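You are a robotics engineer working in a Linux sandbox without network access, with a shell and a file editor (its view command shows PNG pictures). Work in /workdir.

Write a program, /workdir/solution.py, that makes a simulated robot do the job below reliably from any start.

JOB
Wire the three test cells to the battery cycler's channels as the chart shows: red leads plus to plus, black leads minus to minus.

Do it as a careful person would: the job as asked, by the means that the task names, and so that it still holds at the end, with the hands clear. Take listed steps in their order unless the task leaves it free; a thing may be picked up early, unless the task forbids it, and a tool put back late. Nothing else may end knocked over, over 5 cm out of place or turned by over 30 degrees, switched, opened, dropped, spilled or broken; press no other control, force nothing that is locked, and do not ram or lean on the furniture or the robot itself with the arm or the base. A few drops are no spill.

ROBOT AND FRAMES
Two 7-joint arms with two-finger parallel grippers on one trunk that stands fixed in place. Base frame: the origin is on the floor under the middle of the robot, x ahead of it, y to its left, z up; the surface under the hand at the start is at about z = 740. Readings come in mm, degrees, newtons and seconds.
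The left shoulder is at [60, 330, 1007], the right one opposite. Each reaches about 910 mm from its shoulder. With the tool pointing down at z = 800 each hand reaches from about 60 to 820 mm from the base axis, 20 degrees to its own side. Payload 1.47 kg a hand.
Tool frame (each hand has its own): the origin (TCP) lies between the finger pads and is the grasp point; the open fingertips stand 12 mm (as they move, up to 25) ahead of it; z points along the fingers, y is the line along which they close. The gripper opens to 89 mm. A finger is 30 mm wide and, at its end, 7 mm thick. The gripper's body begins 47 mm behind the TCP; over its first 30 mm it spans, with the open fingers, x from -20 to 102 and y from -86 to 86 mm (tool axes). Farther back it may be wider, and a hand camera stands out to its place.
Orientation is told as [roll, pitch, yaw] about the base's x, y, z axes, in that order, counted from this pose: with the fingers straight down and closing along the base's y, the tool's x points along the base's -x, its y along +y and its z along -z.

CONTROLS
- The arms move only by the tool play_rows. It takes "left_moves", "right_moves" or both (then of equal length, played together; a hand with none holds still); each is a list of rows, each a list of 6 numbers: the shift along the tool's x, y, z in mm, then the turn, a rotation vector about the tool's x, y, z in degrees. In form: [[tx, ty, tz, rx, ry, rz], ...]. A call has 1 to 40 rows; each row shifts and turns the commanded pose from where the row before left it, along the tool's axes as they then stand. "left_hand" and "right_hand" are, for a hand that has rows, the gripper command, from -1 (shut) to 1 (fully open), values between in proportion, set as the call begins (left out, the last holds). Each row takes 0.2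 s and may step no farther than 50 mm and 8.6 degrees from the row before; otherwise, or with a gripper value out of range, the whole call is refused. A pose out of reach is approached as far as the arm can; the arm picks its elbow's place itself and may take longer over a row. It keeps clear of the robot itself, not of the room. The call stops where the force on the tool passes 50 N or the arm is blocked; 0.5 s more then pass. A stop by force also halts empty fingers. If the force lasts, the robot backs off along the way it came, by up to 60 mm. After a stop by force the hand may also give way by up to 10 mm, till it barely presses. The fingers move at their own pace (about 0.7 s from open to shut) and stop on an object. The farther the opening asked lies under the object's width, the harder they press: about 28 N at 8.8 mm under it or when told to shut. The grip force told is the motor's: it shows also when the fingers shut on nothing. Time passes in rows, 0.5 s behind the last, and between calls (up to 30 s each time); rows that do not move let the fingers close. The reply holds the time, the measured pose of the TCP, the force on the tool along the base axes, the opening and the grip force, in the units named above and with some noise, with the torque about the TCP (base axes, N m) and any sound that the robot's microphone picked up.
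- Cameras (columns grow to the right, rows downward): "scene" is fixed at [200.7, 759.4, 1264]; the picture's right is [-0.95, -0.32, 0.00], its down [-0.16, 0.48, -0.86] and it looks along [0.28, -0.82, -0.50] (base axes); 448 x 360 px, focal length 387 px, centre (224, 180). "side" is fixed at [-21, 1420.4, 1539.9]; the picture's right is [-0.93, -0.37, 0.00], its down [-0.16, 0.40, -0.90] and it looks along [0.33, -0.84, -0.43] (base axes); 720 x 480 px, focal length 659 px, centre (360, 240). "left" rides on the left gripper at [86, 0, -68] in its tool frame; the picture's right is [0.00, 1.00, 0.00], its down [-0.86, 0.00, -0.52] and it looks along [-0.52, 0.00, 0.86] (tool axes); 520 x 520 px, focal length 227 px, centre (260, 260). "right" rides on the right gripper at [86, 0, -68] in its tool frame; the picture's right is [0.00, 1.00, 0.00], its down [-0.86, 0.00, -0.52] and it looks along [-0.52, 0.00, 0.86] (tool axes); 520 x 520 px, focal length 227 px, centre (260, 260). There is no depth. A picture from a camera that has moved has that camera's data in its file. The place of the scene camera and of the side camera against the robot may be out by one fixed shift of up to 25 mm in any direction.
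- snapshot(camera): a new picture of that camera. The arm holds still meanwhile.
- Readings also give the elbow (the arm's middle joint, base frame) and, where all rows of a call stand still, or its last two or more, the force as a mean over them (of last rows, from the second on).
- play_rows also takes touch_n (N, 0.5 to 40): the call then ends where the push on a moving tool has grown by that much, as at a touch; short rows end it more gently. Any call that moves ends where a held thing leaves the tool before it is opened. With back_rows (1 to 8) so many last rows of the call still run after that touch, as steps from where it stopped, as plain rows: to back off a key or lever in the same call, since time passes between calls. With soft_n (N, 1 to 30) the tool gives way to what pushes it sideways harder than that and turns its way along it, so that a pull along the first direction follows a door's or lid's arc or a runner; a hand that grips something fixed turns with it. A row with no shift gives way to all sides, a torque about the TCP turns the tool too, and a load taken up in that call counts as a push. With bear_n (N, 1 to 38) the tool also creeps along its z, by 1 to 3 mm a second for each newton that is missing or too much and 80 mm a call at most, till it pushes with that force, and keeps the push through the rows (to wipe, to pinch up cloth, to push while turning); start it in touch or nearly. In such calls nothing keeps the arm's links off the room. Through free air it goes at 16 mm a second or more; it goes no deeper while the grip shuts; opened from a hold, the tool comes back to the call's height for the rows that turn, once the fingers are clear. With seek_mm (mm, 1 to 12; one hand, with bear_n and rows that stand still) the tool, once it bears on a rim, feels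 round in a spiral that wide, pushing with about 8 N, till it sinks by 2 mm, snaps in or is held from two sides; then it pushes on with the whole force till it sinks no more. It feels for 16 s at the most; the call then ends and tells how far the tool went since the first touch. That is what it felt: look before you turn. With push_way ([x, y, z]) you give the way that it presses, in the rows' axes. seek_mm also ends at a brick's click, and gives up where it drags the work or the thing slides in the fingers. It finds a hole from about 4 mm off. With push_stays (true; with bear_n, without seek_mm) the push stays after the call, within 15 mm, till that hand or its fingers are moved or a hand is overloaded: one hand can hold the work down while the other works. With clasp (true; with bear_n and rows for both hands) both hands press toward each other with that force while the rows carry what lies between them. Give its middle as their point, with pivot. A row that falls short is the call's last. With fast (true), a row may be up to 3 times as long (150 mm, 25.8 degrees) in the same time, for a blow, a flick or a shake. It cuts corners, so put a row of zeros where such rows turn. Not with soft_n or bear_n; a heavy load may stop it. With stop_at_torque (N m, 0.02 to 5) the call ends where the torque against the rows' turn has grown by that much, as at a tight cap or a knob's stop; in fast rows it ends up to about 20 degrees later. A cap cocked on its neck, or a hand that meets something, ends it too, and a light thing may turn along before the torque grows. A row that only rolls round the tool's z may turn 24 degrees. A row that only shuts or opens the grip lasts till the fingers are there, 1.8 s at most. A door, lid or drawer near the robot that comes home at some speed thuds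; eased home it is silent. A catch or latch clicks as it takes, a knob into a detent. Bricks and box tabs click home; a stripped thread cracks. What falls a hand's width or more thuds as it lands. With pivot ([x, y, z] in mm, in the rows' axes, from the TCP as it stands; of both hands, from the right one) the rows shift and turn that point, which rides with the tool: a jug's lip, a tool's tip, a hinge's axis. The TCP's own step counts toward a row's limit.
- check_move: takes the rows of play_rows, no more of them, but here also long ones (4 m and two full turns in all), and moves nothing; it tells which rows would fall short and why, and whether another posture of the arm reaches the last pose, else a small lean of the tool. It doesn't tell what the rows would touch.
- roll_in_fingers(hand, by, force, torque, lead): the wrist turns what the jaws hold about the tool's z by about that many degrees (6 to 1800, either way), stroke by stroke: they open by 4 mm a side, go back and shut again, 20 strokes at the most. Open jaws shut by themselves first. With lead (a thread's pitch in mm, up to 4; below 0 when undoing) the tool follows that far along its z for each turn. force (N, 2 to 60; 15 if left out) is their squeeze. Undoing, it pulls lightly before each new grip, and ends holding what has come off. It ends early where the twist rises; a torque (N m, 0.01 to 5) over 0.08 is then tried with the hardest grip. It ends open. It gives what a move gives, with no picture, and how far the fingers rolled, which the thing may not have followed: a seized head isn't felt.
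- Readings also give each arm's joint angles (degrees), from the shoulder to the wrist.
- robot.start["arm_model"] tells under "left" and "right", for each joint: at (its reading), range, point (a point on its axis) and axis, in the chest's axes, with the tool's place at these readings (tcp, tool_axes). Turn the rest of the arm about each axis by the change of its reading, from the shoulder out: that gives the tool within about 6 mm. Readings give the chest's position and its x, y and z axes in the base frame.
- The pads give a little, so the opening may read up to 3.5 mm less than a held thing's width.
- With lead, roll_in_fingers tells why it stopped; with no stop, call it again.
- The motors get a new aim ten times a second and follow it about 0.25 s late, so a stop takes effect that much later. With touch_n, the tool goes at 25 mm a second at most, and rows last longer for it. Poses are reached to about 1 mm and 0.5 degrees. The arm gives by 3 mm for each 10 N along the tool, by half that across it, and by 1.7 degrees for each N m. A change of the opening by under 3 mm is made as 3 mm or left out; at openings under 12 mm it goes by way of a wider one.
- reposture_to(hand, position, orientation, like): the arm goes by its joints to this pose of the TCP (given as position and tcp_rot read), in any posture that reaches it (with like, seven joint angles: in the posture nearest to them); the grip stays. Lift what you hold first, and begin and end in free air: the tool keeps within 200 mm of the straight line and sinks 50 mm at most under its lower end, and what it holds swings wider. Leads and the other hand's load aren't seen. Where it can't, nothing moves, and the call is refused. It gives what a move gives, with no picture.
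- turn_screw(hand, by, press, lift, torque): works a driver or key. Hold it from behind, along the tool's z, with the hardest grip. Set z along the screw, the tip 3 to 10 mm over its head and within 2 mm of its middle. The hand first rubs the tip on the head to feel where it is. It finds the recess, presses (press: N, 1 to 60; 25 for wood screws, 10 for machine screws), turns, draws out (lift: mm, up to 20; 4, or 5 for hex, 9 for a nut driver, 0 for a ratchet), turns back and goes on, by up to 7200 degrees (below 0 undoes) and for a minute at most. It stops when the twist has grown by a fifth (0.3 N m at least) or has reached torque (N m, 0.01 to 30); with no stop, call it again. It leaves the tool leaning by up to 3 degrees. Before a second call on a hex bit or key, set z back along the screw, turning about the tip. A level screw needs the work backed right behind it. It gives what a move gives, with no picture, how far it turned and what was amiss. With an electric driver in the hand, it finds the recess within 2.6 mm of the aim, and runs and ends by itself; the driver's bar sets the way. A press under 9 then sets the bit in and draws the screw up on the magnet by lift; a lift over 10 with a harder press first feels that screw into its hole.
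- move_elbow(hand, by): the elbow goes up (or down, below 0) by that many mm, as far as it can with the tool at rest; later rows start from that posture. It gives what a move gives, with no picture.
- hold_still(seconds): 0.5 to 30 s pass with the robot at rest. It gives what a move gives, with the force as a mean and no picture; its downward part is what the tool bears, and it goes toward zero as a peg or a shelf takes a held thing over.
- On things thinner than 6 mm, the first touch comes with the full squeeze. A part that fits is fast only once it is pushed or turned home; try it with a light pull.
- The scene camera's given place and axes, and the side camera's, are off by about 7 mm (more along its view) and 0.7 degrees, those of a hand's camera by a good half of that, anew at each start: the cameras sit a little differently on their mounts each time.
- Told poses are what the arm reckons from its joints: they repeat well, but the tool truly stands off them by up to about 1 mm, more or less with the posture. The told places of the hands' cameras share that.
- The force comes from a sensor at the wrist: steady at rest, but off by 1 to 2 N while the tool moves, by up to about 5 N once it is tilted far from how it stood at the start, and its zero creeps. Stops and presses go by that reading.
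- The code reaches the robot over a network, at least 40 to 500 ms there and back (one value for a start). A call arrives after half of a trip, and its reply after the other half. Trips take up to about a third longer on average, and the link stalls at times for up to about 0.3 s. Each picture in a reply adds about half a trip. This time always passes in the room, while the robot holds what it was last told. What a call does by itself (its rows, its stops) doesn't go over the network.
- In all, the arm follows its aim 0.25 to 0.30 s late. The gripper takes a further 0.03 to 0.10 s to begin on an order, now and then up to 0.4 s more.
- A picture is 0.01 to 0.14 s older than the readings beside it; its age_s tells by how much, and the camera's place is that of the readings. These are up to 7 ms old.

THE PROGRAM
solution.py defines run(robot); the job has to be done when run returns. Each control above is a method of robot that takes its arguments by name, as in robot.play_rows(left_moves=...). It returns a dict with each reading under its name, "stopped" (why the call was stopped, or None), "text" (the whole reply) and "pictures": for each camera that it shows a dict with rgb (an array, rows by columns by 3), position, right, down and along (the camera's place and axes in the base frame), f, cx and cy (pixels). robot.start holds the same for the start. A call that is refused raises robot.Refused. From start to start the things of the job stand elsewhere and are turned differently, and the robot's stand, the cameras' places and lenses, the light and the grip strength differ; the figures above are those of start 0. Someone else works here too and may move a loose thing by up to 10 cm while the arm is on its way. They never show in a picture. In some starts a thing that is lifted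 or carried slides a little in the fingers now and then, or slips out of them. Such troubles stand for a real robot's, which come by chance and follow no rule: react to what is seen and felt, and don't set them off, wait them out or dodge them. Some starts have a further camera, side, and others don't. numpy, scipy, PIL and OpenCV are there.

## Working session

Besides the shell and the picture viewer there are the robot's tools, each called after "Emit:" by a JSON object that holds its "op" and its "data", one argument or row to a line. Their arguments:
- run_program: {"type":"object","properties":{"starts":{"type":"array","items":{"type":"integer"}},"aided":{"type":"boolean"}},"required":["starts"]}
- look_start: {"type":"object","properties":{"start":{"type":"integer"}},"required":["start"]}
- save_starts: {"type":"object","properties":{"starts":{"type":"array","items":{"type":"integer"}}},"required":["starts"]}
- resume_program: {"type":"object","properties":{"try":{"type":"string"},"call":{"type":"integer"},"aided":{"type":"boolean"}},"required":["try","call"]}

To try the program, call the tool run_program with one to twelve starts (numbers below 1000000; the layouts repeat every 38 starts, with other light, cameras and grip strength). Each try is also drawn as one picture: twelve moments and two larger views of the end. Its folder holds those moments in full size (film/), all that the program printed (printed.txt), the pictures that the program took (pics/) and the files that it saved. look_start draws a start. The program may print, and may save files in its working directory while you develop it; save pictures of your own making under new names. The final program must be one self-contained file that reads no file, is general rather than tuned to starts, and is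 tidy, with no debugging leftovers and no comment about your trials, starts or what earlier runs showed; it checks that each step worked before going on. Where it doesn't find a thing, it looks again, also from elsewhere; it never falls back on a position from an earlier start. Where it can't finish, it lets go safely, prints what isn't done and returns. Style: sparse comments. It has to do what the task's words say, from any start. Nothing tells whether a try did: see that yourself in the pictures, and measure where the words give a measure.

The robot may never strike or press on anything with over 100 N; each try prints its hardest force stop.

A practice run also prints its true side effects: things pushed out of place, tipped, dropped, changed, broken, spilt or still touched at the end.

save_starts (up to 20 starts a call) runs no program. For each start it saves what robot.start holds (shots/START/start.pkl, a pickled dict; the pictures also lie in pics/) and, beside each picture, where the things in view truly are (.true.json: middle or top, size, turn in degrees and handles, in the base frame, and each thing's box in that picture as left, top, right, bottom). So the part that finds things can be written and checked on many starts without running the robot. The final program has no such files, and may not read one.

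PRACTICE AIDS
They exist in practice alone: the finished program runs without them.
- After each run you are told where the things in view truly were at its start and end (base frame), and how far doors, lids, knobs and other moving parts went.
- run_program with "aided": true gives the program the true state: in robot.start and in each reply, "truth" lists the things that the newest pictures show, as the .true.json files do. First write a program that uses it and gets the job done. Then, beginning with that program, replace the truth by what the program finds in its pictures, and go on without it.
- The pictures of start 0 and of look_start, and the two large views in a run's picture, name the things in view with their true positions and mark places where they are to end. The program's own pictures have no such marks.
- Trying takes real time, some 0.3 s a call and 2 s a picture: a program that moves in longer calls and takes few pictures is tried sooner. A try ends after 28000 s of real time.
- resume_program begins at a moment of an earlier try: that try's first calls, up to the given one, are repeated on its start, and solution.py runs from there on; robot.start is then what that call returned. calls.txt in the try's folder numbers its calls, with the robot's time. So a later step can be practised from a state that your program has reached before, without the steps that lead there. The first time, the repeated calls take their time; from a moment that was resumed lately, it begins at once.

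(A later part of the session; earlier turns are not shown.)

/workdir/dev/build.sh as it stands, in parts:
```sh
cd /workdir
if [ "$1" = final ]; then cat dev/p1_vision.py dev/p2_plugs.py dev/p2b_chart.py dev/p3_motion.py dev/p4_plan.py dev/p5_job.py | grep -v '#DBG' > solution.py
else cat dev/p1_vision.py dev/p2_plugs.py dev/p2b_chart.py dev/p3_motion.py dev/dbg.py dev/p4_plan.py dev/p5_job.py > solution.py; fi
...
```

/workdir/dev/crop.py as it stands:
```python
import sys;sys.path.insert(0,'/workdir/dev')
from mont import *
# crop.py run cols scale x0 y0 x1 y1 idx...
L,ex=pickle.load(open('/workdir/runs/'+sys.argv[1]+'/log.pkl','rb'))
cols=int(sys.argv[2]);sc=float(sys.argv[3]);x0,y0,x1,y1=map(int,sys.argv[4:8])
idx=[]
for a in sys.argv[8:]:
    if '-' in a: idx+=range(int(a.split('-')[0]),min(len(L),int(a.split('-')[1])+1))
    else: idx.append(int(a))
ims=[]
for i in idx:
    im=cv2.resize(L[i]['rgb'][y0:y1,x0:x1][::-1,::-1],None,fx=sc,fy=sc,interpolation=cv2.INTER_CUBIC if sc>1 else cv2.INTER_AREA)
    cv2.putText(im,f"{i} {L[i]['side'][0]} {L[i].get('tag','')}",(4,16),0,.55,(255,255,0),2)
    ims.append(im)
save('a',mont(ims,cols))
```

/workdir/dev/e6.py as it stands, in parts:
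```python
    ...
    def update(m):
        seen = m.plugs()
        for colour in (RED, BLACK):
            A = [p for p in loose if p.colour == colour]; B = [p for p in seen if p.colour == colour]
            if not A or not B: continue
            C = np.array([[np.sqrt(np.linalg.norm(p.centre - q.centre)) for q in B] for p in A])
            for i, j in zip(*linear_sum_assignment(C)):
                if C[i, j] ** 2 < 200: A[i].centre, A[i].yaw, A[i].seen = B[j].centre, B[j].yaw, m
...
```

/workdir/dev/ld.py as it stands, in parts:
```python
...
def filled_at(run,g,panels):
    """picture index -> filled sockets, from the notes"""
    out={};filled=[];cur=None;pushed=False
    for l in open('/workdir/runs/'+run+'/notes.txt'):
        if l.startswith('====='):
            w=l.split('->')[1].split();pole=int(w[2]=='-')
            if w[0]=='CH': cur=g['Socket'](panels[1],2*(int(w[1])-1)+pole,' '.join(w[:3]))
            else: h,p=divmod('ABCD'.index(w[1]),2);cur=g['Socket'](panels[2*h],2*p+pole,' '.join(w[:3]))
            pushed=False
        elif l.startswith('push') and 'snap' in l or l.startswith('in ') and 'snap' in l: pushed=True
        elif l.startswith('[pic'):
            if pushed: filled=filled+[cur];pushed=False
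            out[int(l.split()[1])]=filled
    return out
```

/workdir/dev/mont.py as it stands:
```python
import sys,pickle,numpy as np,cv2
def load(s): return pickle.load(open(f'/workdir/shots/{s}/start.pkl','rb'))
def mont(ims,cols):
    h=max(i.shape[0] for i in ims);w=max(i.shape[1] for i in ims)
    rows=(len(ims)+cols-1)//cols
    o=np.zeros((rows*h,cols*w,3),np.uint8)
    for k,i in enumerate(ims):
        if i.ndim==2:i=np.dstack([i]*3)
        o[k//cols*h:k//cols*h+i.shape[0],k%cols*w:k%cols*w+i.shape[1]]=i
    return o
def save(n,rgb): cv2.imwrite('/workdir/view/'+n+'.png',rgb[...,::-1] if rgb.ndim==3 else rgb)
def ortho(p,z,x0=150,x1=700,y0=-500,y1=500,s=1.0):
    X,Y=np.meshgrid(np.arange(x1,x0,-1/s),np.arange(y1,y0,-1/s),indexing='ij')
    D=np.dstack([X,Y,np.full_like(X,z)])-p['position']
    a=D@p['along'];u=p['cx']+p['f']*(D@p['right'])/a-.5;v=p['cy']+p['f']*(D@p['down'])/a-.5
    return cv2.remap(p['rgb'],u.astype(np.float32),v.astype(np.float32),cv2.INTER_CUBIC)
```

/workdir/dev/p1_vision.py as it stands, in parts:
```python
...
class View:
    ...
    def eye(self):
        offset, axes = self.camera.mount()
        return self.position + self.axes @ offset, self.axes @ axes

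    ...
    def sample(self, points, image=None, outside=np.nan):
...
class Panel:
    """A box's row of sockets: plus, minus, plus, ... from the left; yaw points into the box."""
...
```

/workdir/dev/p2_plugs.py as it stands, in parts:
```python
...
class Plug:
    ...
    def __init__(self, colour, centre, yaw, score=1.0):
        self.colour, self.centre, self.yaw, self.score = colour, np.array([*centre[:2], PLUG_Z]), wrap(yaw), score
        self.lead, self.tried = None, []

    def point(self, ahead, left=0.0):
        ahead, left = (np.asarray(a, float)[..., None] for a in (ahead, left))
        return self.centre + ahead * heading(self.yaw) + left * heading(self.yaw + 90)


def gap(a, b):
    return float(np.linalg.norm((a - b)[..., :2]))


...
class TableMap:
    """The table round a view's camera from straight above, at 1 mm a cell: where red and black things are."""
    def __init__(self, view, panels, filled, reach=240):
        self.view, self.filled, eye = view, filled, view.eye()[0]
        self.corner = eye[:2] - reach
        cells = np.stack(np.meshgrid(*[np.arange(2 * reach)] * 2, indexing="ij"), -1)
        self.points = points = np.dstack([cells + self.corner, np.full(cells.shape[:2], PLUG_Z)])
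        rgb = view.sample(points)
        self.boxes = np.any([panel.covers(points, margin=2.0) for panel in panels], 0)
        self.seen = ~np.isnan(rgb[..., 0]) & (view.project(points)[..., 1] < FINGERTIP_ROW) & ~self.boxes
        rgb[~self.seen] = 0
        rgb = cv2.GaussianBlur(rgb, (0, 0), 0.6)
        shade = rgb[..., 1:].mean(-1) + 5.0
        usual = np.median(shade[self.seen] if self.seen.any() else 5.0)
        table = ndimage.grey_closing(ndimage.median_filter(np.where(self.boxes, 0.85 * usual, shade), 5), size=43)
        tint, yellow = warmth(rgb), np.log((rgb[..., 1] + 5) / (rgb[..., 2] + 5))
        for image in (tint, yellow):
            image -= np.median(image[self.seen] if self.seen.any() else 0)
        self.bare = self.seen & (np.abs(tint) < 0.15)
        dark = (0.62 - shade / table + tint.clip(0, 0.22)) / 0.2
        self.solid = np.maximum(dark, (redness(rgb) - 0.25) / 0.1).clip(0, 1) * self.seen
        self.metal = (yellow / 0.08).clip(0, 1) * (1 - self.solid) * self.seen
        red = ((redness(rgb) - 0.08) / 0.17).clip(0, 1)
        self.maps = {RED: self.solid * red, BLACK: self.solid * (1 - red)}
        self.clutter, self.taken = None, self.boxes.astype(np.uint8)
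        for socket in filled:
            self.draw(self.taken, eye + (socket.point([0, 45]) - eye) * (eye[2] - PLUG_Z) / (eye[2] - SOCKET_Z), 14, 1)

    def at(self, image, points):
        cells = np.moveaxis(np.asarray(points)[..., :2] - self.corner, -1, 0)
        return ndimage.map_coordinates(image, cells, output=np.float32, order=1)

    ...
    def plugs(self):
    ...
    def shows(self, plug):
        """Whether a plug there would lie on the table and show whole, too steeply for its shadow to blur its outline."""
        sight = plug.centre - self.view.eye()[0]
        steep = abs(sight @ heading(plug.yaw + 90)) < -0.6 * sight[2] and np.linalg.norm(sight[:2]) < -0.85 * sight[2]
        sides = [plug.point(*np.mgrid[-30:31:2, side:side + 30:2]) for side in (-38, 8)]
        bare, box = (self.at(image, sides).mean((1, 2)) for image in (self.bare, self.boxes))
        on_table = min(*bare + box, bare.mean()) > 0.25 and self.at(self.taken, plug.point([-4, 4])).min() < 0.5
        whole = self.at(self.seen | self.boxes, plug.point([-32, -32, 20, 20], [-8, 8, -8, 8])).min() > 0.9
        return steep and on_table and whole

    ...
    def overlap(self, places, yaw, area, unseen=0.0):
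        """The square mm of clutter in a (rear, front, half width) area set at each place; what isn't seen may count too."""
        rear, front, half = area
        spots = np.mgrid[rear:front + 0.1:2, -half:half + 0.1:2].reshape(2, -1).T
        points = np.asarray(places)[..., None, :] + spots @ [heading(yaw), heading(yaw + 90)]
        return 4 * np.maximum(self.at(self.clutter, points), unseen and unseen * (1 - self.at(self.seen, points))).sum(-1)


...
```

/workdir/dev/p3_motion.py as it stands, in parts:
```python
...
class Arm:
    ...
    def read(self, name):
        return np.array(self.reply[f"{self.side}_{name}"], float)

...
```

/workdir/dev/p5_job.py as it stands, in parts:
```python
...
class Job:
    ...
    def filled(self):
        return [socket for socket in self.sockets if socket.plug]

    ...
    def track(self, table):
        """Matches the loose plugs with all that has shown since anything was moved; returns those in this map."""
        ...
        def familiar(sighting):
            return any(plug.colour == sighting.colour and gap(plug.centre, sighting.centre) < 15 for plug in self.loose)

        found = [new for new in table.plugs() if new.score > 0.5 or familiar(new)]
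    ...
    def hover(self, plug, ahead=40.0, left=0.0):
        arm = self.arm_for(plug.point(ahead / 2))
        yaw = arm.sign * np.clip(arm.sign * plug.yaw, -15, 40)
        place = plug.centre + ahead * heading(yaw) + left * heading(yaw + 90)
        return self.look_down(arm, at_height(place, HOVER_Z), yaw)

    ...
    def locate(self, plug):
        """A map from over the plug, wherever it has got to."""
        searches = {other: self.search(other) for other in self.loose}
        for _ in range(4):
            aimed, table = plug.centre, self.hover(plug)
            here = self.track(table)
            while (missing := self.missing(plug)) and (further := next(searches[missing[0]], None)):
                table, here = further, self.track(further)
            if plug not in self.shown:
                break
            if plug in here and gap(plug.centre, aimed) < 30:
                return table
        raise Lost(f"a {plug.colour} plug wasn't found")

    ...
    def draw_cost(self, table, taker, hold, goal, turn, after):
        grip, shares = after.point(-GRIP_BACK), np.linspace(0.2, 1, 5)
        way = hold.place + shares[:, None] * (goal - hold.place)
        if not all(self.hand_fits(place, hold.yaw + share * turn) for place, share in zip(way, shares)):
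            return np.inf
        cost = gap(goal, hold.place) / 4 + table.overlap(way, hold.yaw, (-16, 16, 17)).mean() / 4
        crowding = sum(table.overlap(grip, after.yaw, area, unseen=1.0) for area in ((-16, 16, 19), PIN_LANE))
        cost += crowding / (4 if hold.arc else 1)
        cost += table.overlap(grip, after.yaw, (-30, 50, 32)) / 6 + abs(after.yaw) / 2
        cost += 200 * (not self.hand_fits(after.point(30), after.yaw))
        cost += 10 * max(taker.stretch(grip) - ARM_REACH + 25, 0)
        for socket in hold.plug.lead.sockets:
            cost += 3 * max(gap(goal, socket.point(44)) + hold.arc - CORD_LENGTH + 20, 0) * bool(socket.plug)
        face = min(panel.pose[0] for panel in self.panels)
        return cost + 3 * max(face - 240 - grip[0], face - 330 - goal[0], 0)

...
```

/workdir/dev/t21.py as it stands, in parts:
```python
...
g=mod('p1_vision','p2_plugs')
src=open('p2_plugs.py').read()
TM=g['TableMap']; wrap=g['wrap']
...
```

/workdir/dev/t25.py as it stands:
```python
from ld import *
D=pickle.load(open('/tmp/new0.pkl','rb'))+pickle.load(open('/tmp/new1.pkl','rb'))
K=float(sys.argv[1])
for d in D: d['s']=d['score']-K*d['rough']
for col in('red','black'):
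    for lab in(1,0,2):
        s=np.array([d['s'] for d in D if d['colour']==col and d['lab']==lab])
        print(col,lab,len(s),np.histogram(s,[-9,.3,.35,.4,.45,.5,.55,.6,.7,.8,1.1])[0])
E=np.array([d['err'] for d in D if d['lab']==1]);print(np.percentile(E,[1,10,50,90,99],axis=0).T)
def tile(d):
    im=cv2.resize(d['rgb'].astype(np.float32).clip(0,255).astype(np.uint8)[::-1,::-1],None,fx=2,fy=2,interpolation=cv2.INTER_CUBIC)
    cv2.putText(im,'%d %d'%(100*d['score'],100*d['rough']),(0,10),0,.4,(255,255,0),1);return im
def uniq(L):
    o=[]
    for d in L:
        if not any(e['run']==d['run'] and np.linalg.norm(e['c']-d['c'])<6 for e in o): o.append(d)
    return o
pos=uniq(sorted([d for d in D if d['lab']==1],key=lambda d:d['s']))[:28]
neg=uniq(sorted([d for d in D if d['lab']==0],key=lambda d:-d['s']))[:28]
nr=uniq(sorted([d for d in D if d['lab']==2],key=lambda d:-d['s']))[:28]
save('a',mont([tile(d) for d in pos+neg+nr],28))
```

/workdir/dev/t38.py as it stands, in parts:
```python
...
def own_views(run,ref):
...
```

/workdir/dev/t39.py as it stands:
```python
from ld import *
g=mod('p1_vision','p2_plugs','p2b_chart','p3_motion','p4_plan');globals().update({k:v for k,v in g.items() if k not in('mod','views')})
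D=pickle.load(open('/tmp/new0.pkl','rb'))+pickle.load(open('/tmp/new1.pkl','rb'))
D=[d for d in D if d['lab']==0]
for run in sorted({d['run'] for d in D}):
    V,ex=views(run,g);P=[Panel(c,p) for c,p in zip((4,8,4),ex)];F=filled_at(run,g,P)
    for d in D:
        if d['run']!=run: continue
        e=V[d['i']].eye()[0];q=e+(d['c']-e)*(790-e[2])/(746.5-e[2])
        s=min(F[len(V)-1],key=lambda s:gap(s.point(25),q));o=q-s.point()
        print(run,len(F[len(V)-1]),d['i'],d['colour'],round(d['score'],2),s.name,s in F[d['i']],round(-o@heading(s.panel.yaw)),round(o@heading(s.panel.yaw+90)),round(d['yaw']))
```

```bash
cd /workdir/dev; python3 - <<'E'
s=open('ld.py').read()
s=s.replace("""            pushed=False
        elif l.startswith('push') and 'snap' in l or l.startswith('in ') and 'snap' in l: pushed=True
        elif l.startswith('[pic'):
            if pushed: filled=filled+[cur];pushed=False
""","""        elif l.startswith('push') and cur not in filled: filled=filled+[cur]
        elif l.startswith('TROUBLE') and cur in filled: filled=filled[:-1]
        elif l.startswith('[pic'):
""")
open('ld.py','w').write(s)
s=open('p2_plugs.py').read()
s=s.replace("socket.point([0, 45]) - eye","socket.point([0, 52]) - eye").replace("self.at(self.taken, plug.point([-4, 4])).min() < 0.5","self.at(self.taken, plug.point([0]))[0] < 0.5")
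open('p2_plugs.py','w').write(s)
E
(python3 t29.py 0 022 > /tmp/o0 & python3 t29.py 1 022 > /tmp/o1; wait); cat /tmp/o0 /tmp/o1; python3 t25.py 0; python3 t39.py; cd ..; grep -n "TROUBLE.*found" runs/021_*/notes.txt | cut -c1-100
```

```text
MISS 022_start90 61 b [515.0, -42.0, 747.0] 67.0 90
MISS 022_start90 62 b [515.0, -42.0, 747.0] 67.0 90
MISS 022_start92 54 r [523.0, -164.0, 747.0] -83.0 90
174 308
163 307
red 1 347 [  0   0   0   0   0   0   0   4   5 338]
red 0 6 [0 0 0 3 3 0 0 0 0 0]
red 2 0 [0 0 0 0 0 0 0 0 0 0]
black 1 188 [  0   0   0   0   0   0   2   8  11 167]
black 0 3 [0 0 0 0 1 0 2 0 0 0]
black 2 0 [0 0 0 0 0 0 0 0 0 0]
[[ 0.88  1.98  2.94  3.89  4.93]
 [-1.22 -0.65  0.06  0.71  1.28]
 [-3.15 -1.53 -0.33  0.6   1.69]]
022_start79 12 59 black 0.57 cell D + True 61 -11 -11
022_start79 12 66 black 0.6 CH 4 - False 104 -70 -2
022_start89 12 54 red 0.49 CH 1 - True 95 -32 95
022_start89 12 55 red 0.42 CH 3 + True 81 25 -86
022_start90 12 51 black 0.47 cell A - False 31 -18 -90
022_start90 12 55 red 0.43 cell B - True 132 -73 24
022_start90 12 58 red 0.46 CH 1 + True 150 39 34
022_start90 12 59 red 0.46 CH 1 + True 147 40 34
022_start91 12 49 red 0.4 cell B - True 185 -50 11
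runs/021_start40/notes.txt:306:TROUBLE a black plug wasn't found
runs/021_start40/notes.txt:544:TROUBLE a black plug wasn't found
runs/021_start40/notes.txt:598:TROUBLE a black plug wasn't found
runs/021_start46/notes.txt:545:TROUBLE a red plug wasn't found
runs/021_start46/notes.txt:609:TROUBLE a red plug wasn't found
```

```bash
cd /workdir/dev; cat >> ld.py <<'E'
class Lazy:
    def __init__(s,run,g):
        s.L,s.ex=pickle.load(open('/workdir/runs/'+run+'/log.pkl','rb'));s.g=g
    def __len__(s): return len(s.L)
    def __getitem__(s,i):
        l=s.L[i];c=s.g['Camera'].__new__(s.g['Camera']);c.__dict__.update(l['cam'])
        v=s.g['View'](l['rgb'],c,l['position'],l['axes']);v.l=l;return v
def views(run,g):
    z=Lazy(run,g);return z,z.ex
E
sed -n 255,306p ../runs/021_start40/notes.txt | cut -c1-90 | grep -v home | head -16; echo; sed -n 490,545p ../runs/021_start46/notes.txt | cut -c1-90 | grep -v home | head -16
```

```text
[pic 88 left hover t=848]
[pic 89 left hover t=853]
[pic 90 left hover t=856]
at black [576.6 226.2 746.5] -165.0 blocked 1196.6 95.5
[pic 91 left hover t=860]
SHIFT black [576.6 226.2 746.5] -165.0 hold [553.4 220.  746.5] 15.0 20.0 0.0 470.7 goal [
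down 867.7 l [554.4, 220.6, 802.2] [0.1, -0.1, 14.9] F [-1.6, 0.9, 3.6] M [-0.04, -0.04, 0
[pic 92 left hover t=875]
at black [586.2 227.6 746.5] 36.8 blocked 1192.9 520.0
[pic 93 left hover t=878]
SHIFT black [586.2 227.6 746.5] 36.8 hold [484.7 163.9 746.5] 9.8 14.0 122.0 60.0 goal [36
down 886.5 l [485.7, 164.0, 769.2] [-0.1, -0.3, 9.8] F [-0.3, 0.0, 1.5] M [0.02, -0.04, 0.
[pic 94 left hover t=894]
[pic 95 left hover t=897]
[pic 96 left hover t=901]
[pic 97 left hover t=906]

moved red [571.9  93.7 746.5] [598.1 115.4 746.5] 52.8 61.2
[pic 152 left hover t=1777]
SHIFT red [598.1 115.4 746.5] 52.8 hold [553.3  36.3 746.5] -19.2 14.0 102.0 3.6 goal [466
down 1785.5 l [553.2, 36.6, 765.7] [0.0, -0.1, -19.1] F [0.5, 0.8, -0.1] M [-0.15, 0.09, 0
held 1786.7 l [553.1, 36.6, 765.8] [0.0, -0.1, -19.1] F [0.8, 0.9, 0.1] M [-0.16, 0.14, 0.
drawn 1792.5 l [484.8, -4.3, 774.3] [0.0, -0.3, -19.0] F [4.0, 1.0, 0.6] M [-0.12, 0.08, 0
risen 1803.8 l [506.8, 9.5, 869.7] [0.3, -0.7, -18.7] F [3.2, 0.2, -1.7] M [-0.11, 0.03, 0
[pic 153 left hover t=1810]
[pic 154 left hover t=1814]
[pic 155 left hover t=1818]
[pic 156 left hover t=1821]
[pic 157 left hover t=1825]
[pic 158 left search t=1829]
[pic 159 left search t=1833]
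[pic 160 right search t=1839]
[pic 161 left search t=1846]
```

```bash
cd /workdir/dev; python3 t37.py 021_start40 94 95 96 97 | cut -c1-150; cp ../view/a.png /tmp/a1.png; python3 t37.py 021_start46 153 154 155 156 | cut -c1-150; python3 -c "
import cv2,numpy as np
cv2.imwrite('/workdir/view/a.png',np.vstack([cv2.imread('/tmp/a1.png'),cv2.imread('/workdir/view/a.png')]))"
```

```text
94 [('bla', [590.0, 236.0, 753.0], None), ('red', [562.0, -47.0, 746.0], None), ('red', [552.0, -98.0, 746.0], None)]
    black [588.32 384.47 746.5 ] -11 0.59 False steep [0.94 0.94] bare [0.82 0.48] box [0.18 0.26] [0. 1.] [1. 1. 1. 1.]
    red [593.95 253.82 746.5 ] -3 0.5 False steep [0.29 0.36] bare [0.6  0.73] box [0.2  0.21] [0. 1.] [1. 1. 1. 1.]
    black [592.7  234.12 746.5 ] 27 0.49 True steep [0.06 0.29] bare [0.39 0.53] box [0.36 0.03] [0. 1.] [1. 1. 1. 1.]
    red [595.41  59.67 746.5 ] -9 0.48 False steep [0.63 0.72] bare [0.28 0.62] box [0.18 0.3 ] [0. 1.] [0. 1. 1. 1.]
95 [('bla', [590.0, 236.0, 753.0], None), ('red', [562.0, -47.0, 746.0], None), ('red', [552.0, -98.0, 746.0], None)]
    black [639.1  292.73 746.5 ] -14 0.46 False steep [0.42 0.78] bare [0.17 0.02] box [0.83 0.93] [0. 0.] [1. 1. 1. 0.]
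    red [596.34 242.43 746.5 ] -4 0.45 False steep [0.03 0.53] bare [0.62 0.68] box [0.24 0.29] [0. 1.] [1. 1. 1. 1.]
96 [('bla', [590.0, 236.0, 753.0], None), ('red', [562.0, -47.0, 746.0], None), ('red', [552.0, -98.0, 746.0], None)]
    red [593.18  80.13 746.5 ] 0 0.57 False steep [0.25 0.27] bare [0.76 0.74] box [0.22 0.23] [0. 1.] [1. 1. 1. 1.]
    red [593.44 270.47 746.5 ] -7 0.52 False steep [0.69 0.69] bare [0.64 0.67] box [0.17 0.11] [0. 1.] [1. 1. 1. 1.]
97 [('bla', [590.0, 236.0, 753.0], None), ('red', [562.0, -47.0, 746.0], None), ('red', [552.0, -98.0, 746.0], None)]
153 [('red', [606.0, 20.0, 757.0], None)]
    red [606.71  17.35 746.5 ] 15 0.68 True steep [0.26 0.41] bare [0.66 0.92] box [0.24 0.06] [0. 1.] [1. 1. 1. 1.]
    red [613.37 -24.23 746.5 ] 5 0.49 False steep [0.41 0.55] bare [0.71 0.69] box [0.26 0.22] [0. 1.] [1. 1. 1. 1.]
    red [607.26 167.25 746.5 ] 0 0.46 False steep [0.58 0.69] bare [0.77 0.62] box [0.23 0.16] [0. 1.] [1. 1. 1. 1.]
154 [('red', [606.0, 20.0, 757.0], None)]
    red [610.98  13.43 746.5 ] 28 0.57 False steep [0.66 0.79] bare [0.62 0.9 ] box [0.38 0.04] [0. 1.] [1. 1. 1. 1.]
155 [('red', [606.0, 20.0, 757.0], None)]
    red [604.44  21.77 746.5 ] 0 0.7 True steep [0.19 0.29] bare [0.49 0.84] box [0.1  0.13] [0. 1.] [1. 1. 1. 1.]
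    black [607.75 135.19 746.5 ] -5 0.54 False steep [0.77 0.79] bare [0.81 0.6 ] box [0.19 0.27] [0. 1.] [1. 1. 1. 1.]
    red [ 615.71 -101.69  746.5 ] 7 0.53 False steep [0.45 0.5 ] bare [0.69 0.78] box [0.27 0.21] [0. 1.] [1. 1. 1. 1.]
    red [613.01  -6.3  746.5 ] 3 0.53 False steep [0.04 0.26] bare [0.72 0.39] box [0.26 0.23] [0. 1.] [1. 1. 1. 1.]
    black [614.04 -54.18 746.5 ] 3 0.46 False steep [0.2  0.33] bare [0.75 0.77] box [0.25 0.23] [0. 1.] [1. 1. 1. 1.]
156 [('red', [606.0, 20.0, 757.0], None)]
    red [614.27  21.89 746.5 ] 6 0.54 True steep [0.06 0.77] bare [0.47 0.64] box [0.31 0.25] [0. 1.] [1. 1. 1. 1.]
```

View /workdir/view/a.png

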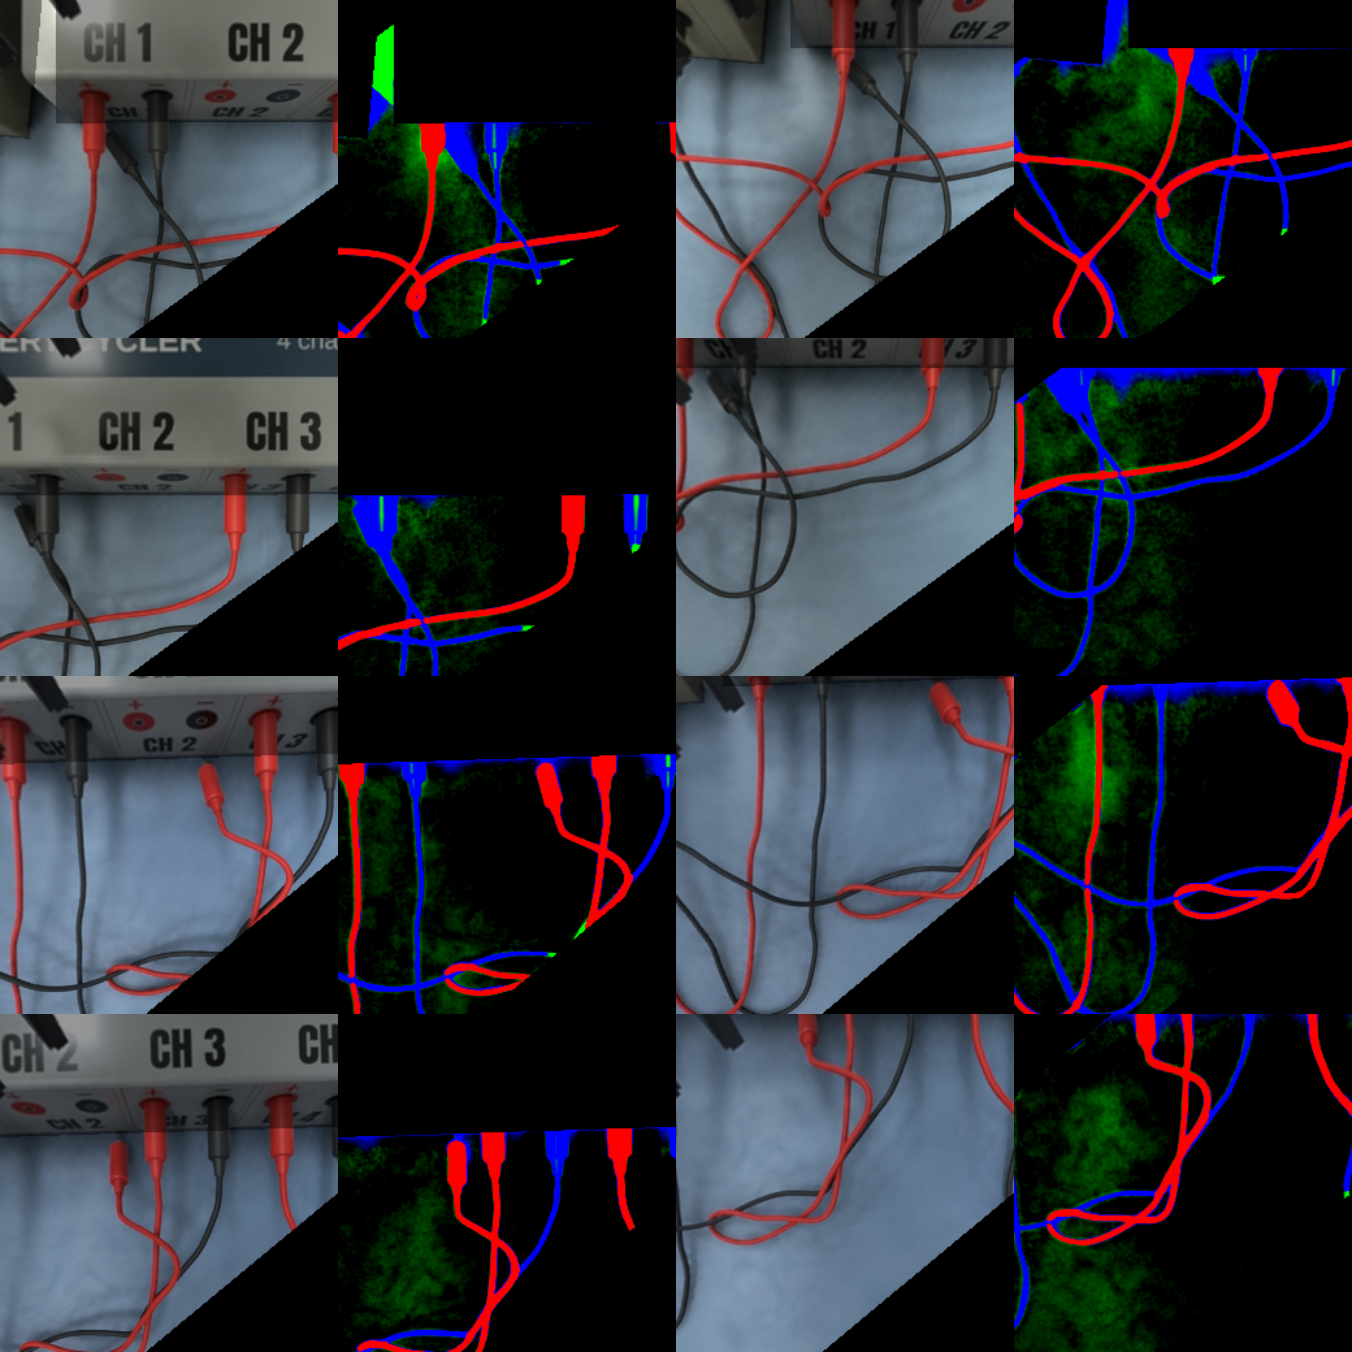

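```bash
cd /workdir; python3 - <<'E'
def sub(path, old, new):
    s=open(path).read(); assert s.count(old)==1,(path,old,s.count(old)); open(path,'w').write(s.replace(old,new))
J='dev/p5_job.py'
sub(J,'''        for _ in range(4):
            aimed, table = plug.centre, self.hover(plug)
            here = self.track(table)
''','''        for attempt in range(4):
            aimed, above = plug.centre, self.hover(plug)
            table, here = above, self.track(above)
''')
sub(J,'''            if plug in here and gap(plug.centre, aimed) < 30:
                return table
        raise Lost''','''            if gap(plug.centre, aimed) < 30 and (plug in here or attempt > 0):
                return table if plug in here else above
        plug.leeway += 60
        raise Lost''')
sub(J,'''            return any(plug.colour == sighting.colour and gap(plug.centre, sighting.centre) < 15 for plug in self.loose)
''','''            kin = (plug for plug in self.loose if plug.colour == sighting.colour)
            return any(gap(plug.centre, sighting.centre) < plug.leeway for plug in kin)
''')
sub(J,'''        cost = gap(goal, hold.place) / 4 + table.overlap(way, hold.yaw, (-16, 16, 17)).mean() / 4
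''','''        # A bent cord springs back, so each further try draws farther and leaves more room.
        tries = min(len(hold.plug.tried), 4)
        cost = abs(gap(goal, hold.place) - 25 * tries) / 4 + table.overlap(way, hold.yaw, (-16, 16, 17)).mean() / 4
''')
sub(J,"(-30, 50, 32)) / 6","(-30, 50, 32 + 10 * tries)) / 6")
sub('dev/p2_plugs.py','''        self.lead, self.tried = None, []
''','''        self.lead, self.tried = None, []
        self.leeway = 15.0  # how far off a faint sighting still counts for it
''')
E
cd dev; cat > t40.py <<'E'
from t38 import *
get,ex=own_views('023_start25','024_start25');P=[Panel(c,p) for c,p in zip((4,8,4),ex)]
F=filled_at('024_start25',g,P);F=F[max(F)]
ims=[]
for i in range(52,68):
    v=get(i);t=TableMap(v,P,F)
    print(i,v.eye()[0],[(p.colour,p.centre[:2].round(),round(p.yaw),round(p.score,2)) for p in t.plugs()])
    if i in(55,56,57,58):
        rgb=np.nan_to_num(v.sample(t.points));rgb[t.taken>0]*=0.6
        m=np.dstack([t.maps['red']*255,t.metal*255,t.maps['black']*255])
        ims+=[cv2.resize(x[140:400,110:370][::-1,::-1].clip(0,255).astype(np.uint8),None,fx=1.3,fy=1.3) for x in(rgb,m)]
save('a',mont(ims,4))
E
python3 t40.py
```

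```text
52 [ 473.25 -370.65  941.4 ] [('black', array([ 510., -397.]), -30, np.float64(0.99)), ('red', array([ 516., -294.]), 43, np.float64(0.95))]
53 [ 354.21 -340.42  941.34] []
54 [ 426.7  -212.25  871.75] []
55 [ 469.77 -301.23  941.39] []
56 [ 432.77 -239.03  940.99] [('red', array([ 537., -247.]), -24, np.float64(0.42))]
57 [ 468.57 -374.23  940.39] []
58 [ 383.08 -324.73  941.09] []
59 [ 513.47 -289.63  941.59] [('red', array([ 538., -247.]), -25, np.float64(0.43))]
60 [ 431.65 -293.46  990.38] [('red', array([ 538., -247.]), -27, np.float64(0.45))]
61 [ 321.75 -294.17  991.08] []
62 [ 427.11 -143.85  991.19] []
63 [ 434.42 -443.86  990.58] []
64 [ 317.11 -144.05  991.69] []
65 [ 324.32 -443.45  990.59] []
66 [ 212.02 -293.95  990.99] []
67 [ 214.32 -444.36  990.58] []
```

View /workdir/view/a.png

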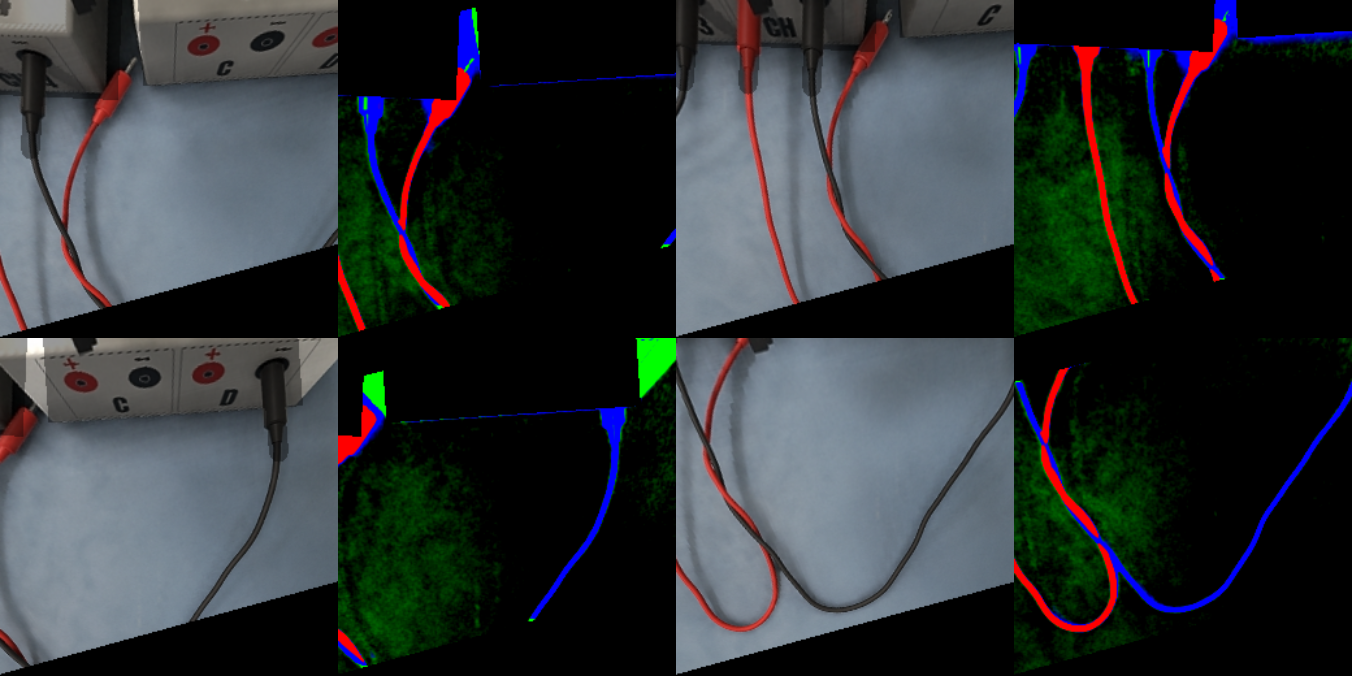

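```bash
cd /workdir/dev; cat > t41.py <<'E'
from t38 import *
ims=[]
for run in ['022_start76','022_start79','022_start81','022_start88','022_start91','024_start25','024_start27']:
    V,ex=views(run,g);P=[Panel(c,p) for c,p in zip((4,8,4),ex)]
    I=[i for i in range(len(V)) if V.L[i]['tag']=='face_view'][-3:]
    row=[]
    for p,i in zip(P,I):
        w=p.count*19+50
        up,right=np.meshgrid(np.arange(40,-62,-1.),np.arange(-w,w+1.),indexing='ij')
        im=np.nan_to_num(V[i].sample(p.point(right,up))).clip(0,255).astype(np.uint8)
        for s in(-1,1):
            for d,c in((20,(255,255,0)),(10,(0,255,255))): im[60::3,w+s*(p.count*19+d)]=c
        row.append(im)
    ims.append(cv2.resize(np.hstack(row),None,fx=1.5,fy=1.5,interpolation=cv2.INTER_CUBIC));del V
save('a',np.vstack(ims))
E
python3 t41.py
```

```text
(no output)
```

View /workdir/view/a.png

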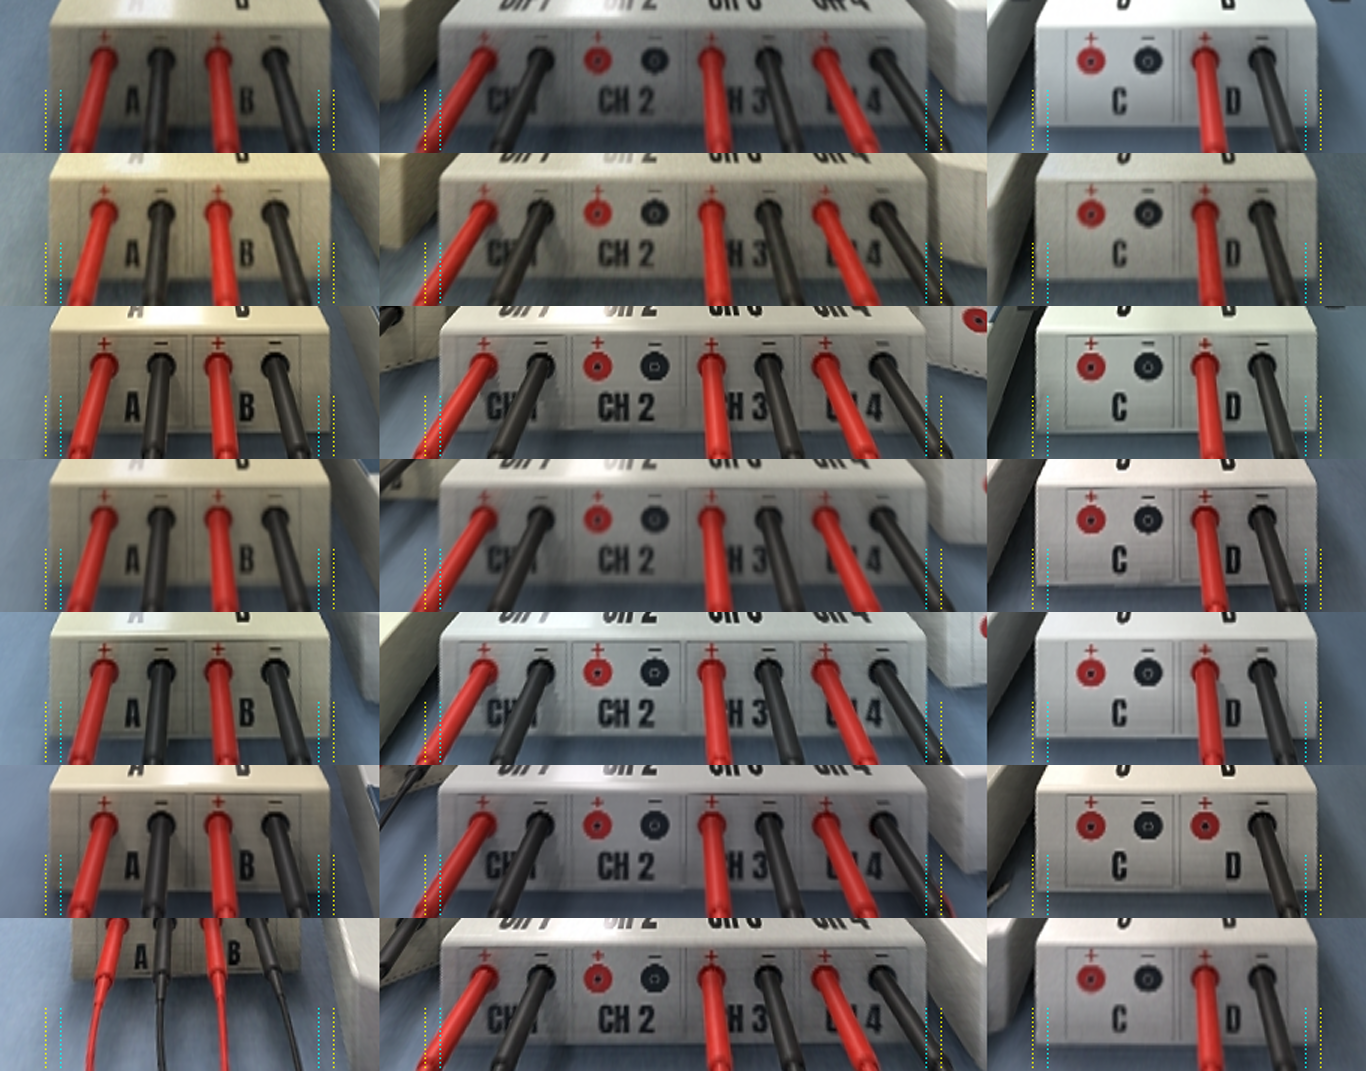

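```bash
cd /workdir; for r in runs/022_* runs/024_*; do echo $r $(grep "AGAIN\|REFIT" $r/notes.txt | tail -6 | tr -d '[]' | tr -s ' ' | sed 's/AGAIN/A/;s/REFIT/R/' | tr '\n' ' '); done; grep -n "find_boxes" runs/024_start27/notes.txt; python3 dev/crop.py 024_start27 2 1.3 0 0 520 520 72 73
```

```text
runs/022_start76 A 1.2 -0.4 0.3 -1.9 A 1.4 -1.6 0.1 0.6 A 1.6 -2.5 0.2 -2.4 R 0.1 0.3 0. 0. R 0.5 -0.7 0. 0. R -0.1 -0.2 0. -0.1
runs/022_start77 A -0.3 -0.4 0.2 -2.3 A -1.2 -2.1 0.5 0.6 A -0.6 -0.1 0.8 -1.7 R 0.1 -0.2 0. -0.1 R 0.6 -0.2 0. 0.1 R -0.5 0.2 0. -0.1
runs/022_start79 A -1.1 -0.8 -0. -2.3 A 1.7 0.3 0.3 0.3 A 3.5 -1.4 -0.1 -0.7 R 0.1 -0. 0. -0.1 R -0.4 -0.1 0. 0.3 R 0.5 0.4 0. -0.1
runs/022_start81 A 1.2 -2. 0.2 0.4 A 0.1 -0.9 0.3 0.3 A 0.8 0.2 0.3 -0.5 R -0.5 -0. 0. 0.1 R 0.2 0.3 0. 0. R 0.3 0.1 0. -0.1
runs/022_start85 A -0.4 -0.8 0.5 -1.3 A -0.4 -0.3 0.2 -1.1 A 0. -1.2 -0. -1. R 0. 0.1 0. -0. R -0.7 -0.5 0. 0.1 R 0.4 -0.6 0. -0.1
runs/022_start87 A -0.8 -1.3 0.3 0.1 A 2.8 -0.7 0.3 -0.1 A 1.9 -0.8 0.1 -0.9 R -0.4 0. 0. 0. R 1.2 -0.9 0. -0.1 R 1.1 -0.4 0. -0.2
runs/022_start88 A -0.2 -1.1 0.2 -2.6 A -0.3 -0.6 -0.2 0.7 A 2.3 -1.7 -0.3 -1.4 R -0.3 -0.2 0. -0. R -0.4 -0.6 0. 0.2 R 0.3 -0.1 0. -0.2
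runs/022_start89 A 1.1 1.1 0.6 0.2 A 0.3 -1.4 0.6 -0.3 A 1.7 -0.4 0.7 0.7 R -0.1 -0.3 0. -0. R -0. -0.1 0. -0.1 R -0.3 0.2 0. -0.1
runs/022_start90 A -2.3 -0.2 0.6 -3.3 A -1.5 0.4 0.3 -1.2 A 0.2 0.7 0.1 -2.7 R -0. -0.2 0. -0. R -0.3 -0.3 0. 0.1 R 0.2 0.1 0. -0.1
runs/022_start91 A 0.8 0.1 0.2 -0.6 A 0. -0.6 0. 0.2 A 2.4 0.3 0.3 -0.4 R -0.6 0.1 0. -0.1 R 0.1 -0.2 0. 0.2 R 0.4 0.6 0. -0.1
runs/022_start92 A 0.2 -0.7 0.4 -2.5 A 0.6 -0.9 0.6 -0. A 0.5 -0.9 0.6 0.6 R 0.3 0. 0. -0.1 R 0.2 0.2 0. -0.2 R 0.3 -0. 0. -0.1
runs/022_start95 A 2.2 -0.4 -0.6 -1.4 A 0.3 0.2 0.2 -0.3 A 1.4 -0.2 0.4 -0.7 R 0.3 -0.2 0. -0.1 R 0.9 0.3 0. -0. R -0. 0. 0. -0.1
runs/024_start25 A 6. 0.1 -0.9 1.4 A -1.3 -1.4 0.3 -1.5 A -5.8 -2.1 -0.1 -1.8 R 0.6 -0.4 0. 0.1 R -0.3 -0. 0. 0. R 0.2 -0. 0. 0.
runs/024_start26 A -3.2 -1.4 0.9 -3.1 A -0. 0.3 0.3 -0.7 A 2.5 1.3 0.1 -0.2 R -0.1 -0.4 0. 0.1 R -0.2 0.2 0. 0.2 R 0.3 0.1 0. -0.1
runs/024_start27 A -31.6 -13.8 0.5 -1.9 A -2.3 1.3 -0.2 -0.8 A 0.4 -0.6 -0.3 1. R 0. 0. 0. 0. R -0.7 -0.4 0. 0.1 R 0.4 -0.4 0. 0.
6:[pic 2 left find_boxes t=16]
190:[pic 71 left find_boxes t=728]
192:[pic 72 left find_boxes t=736]
```

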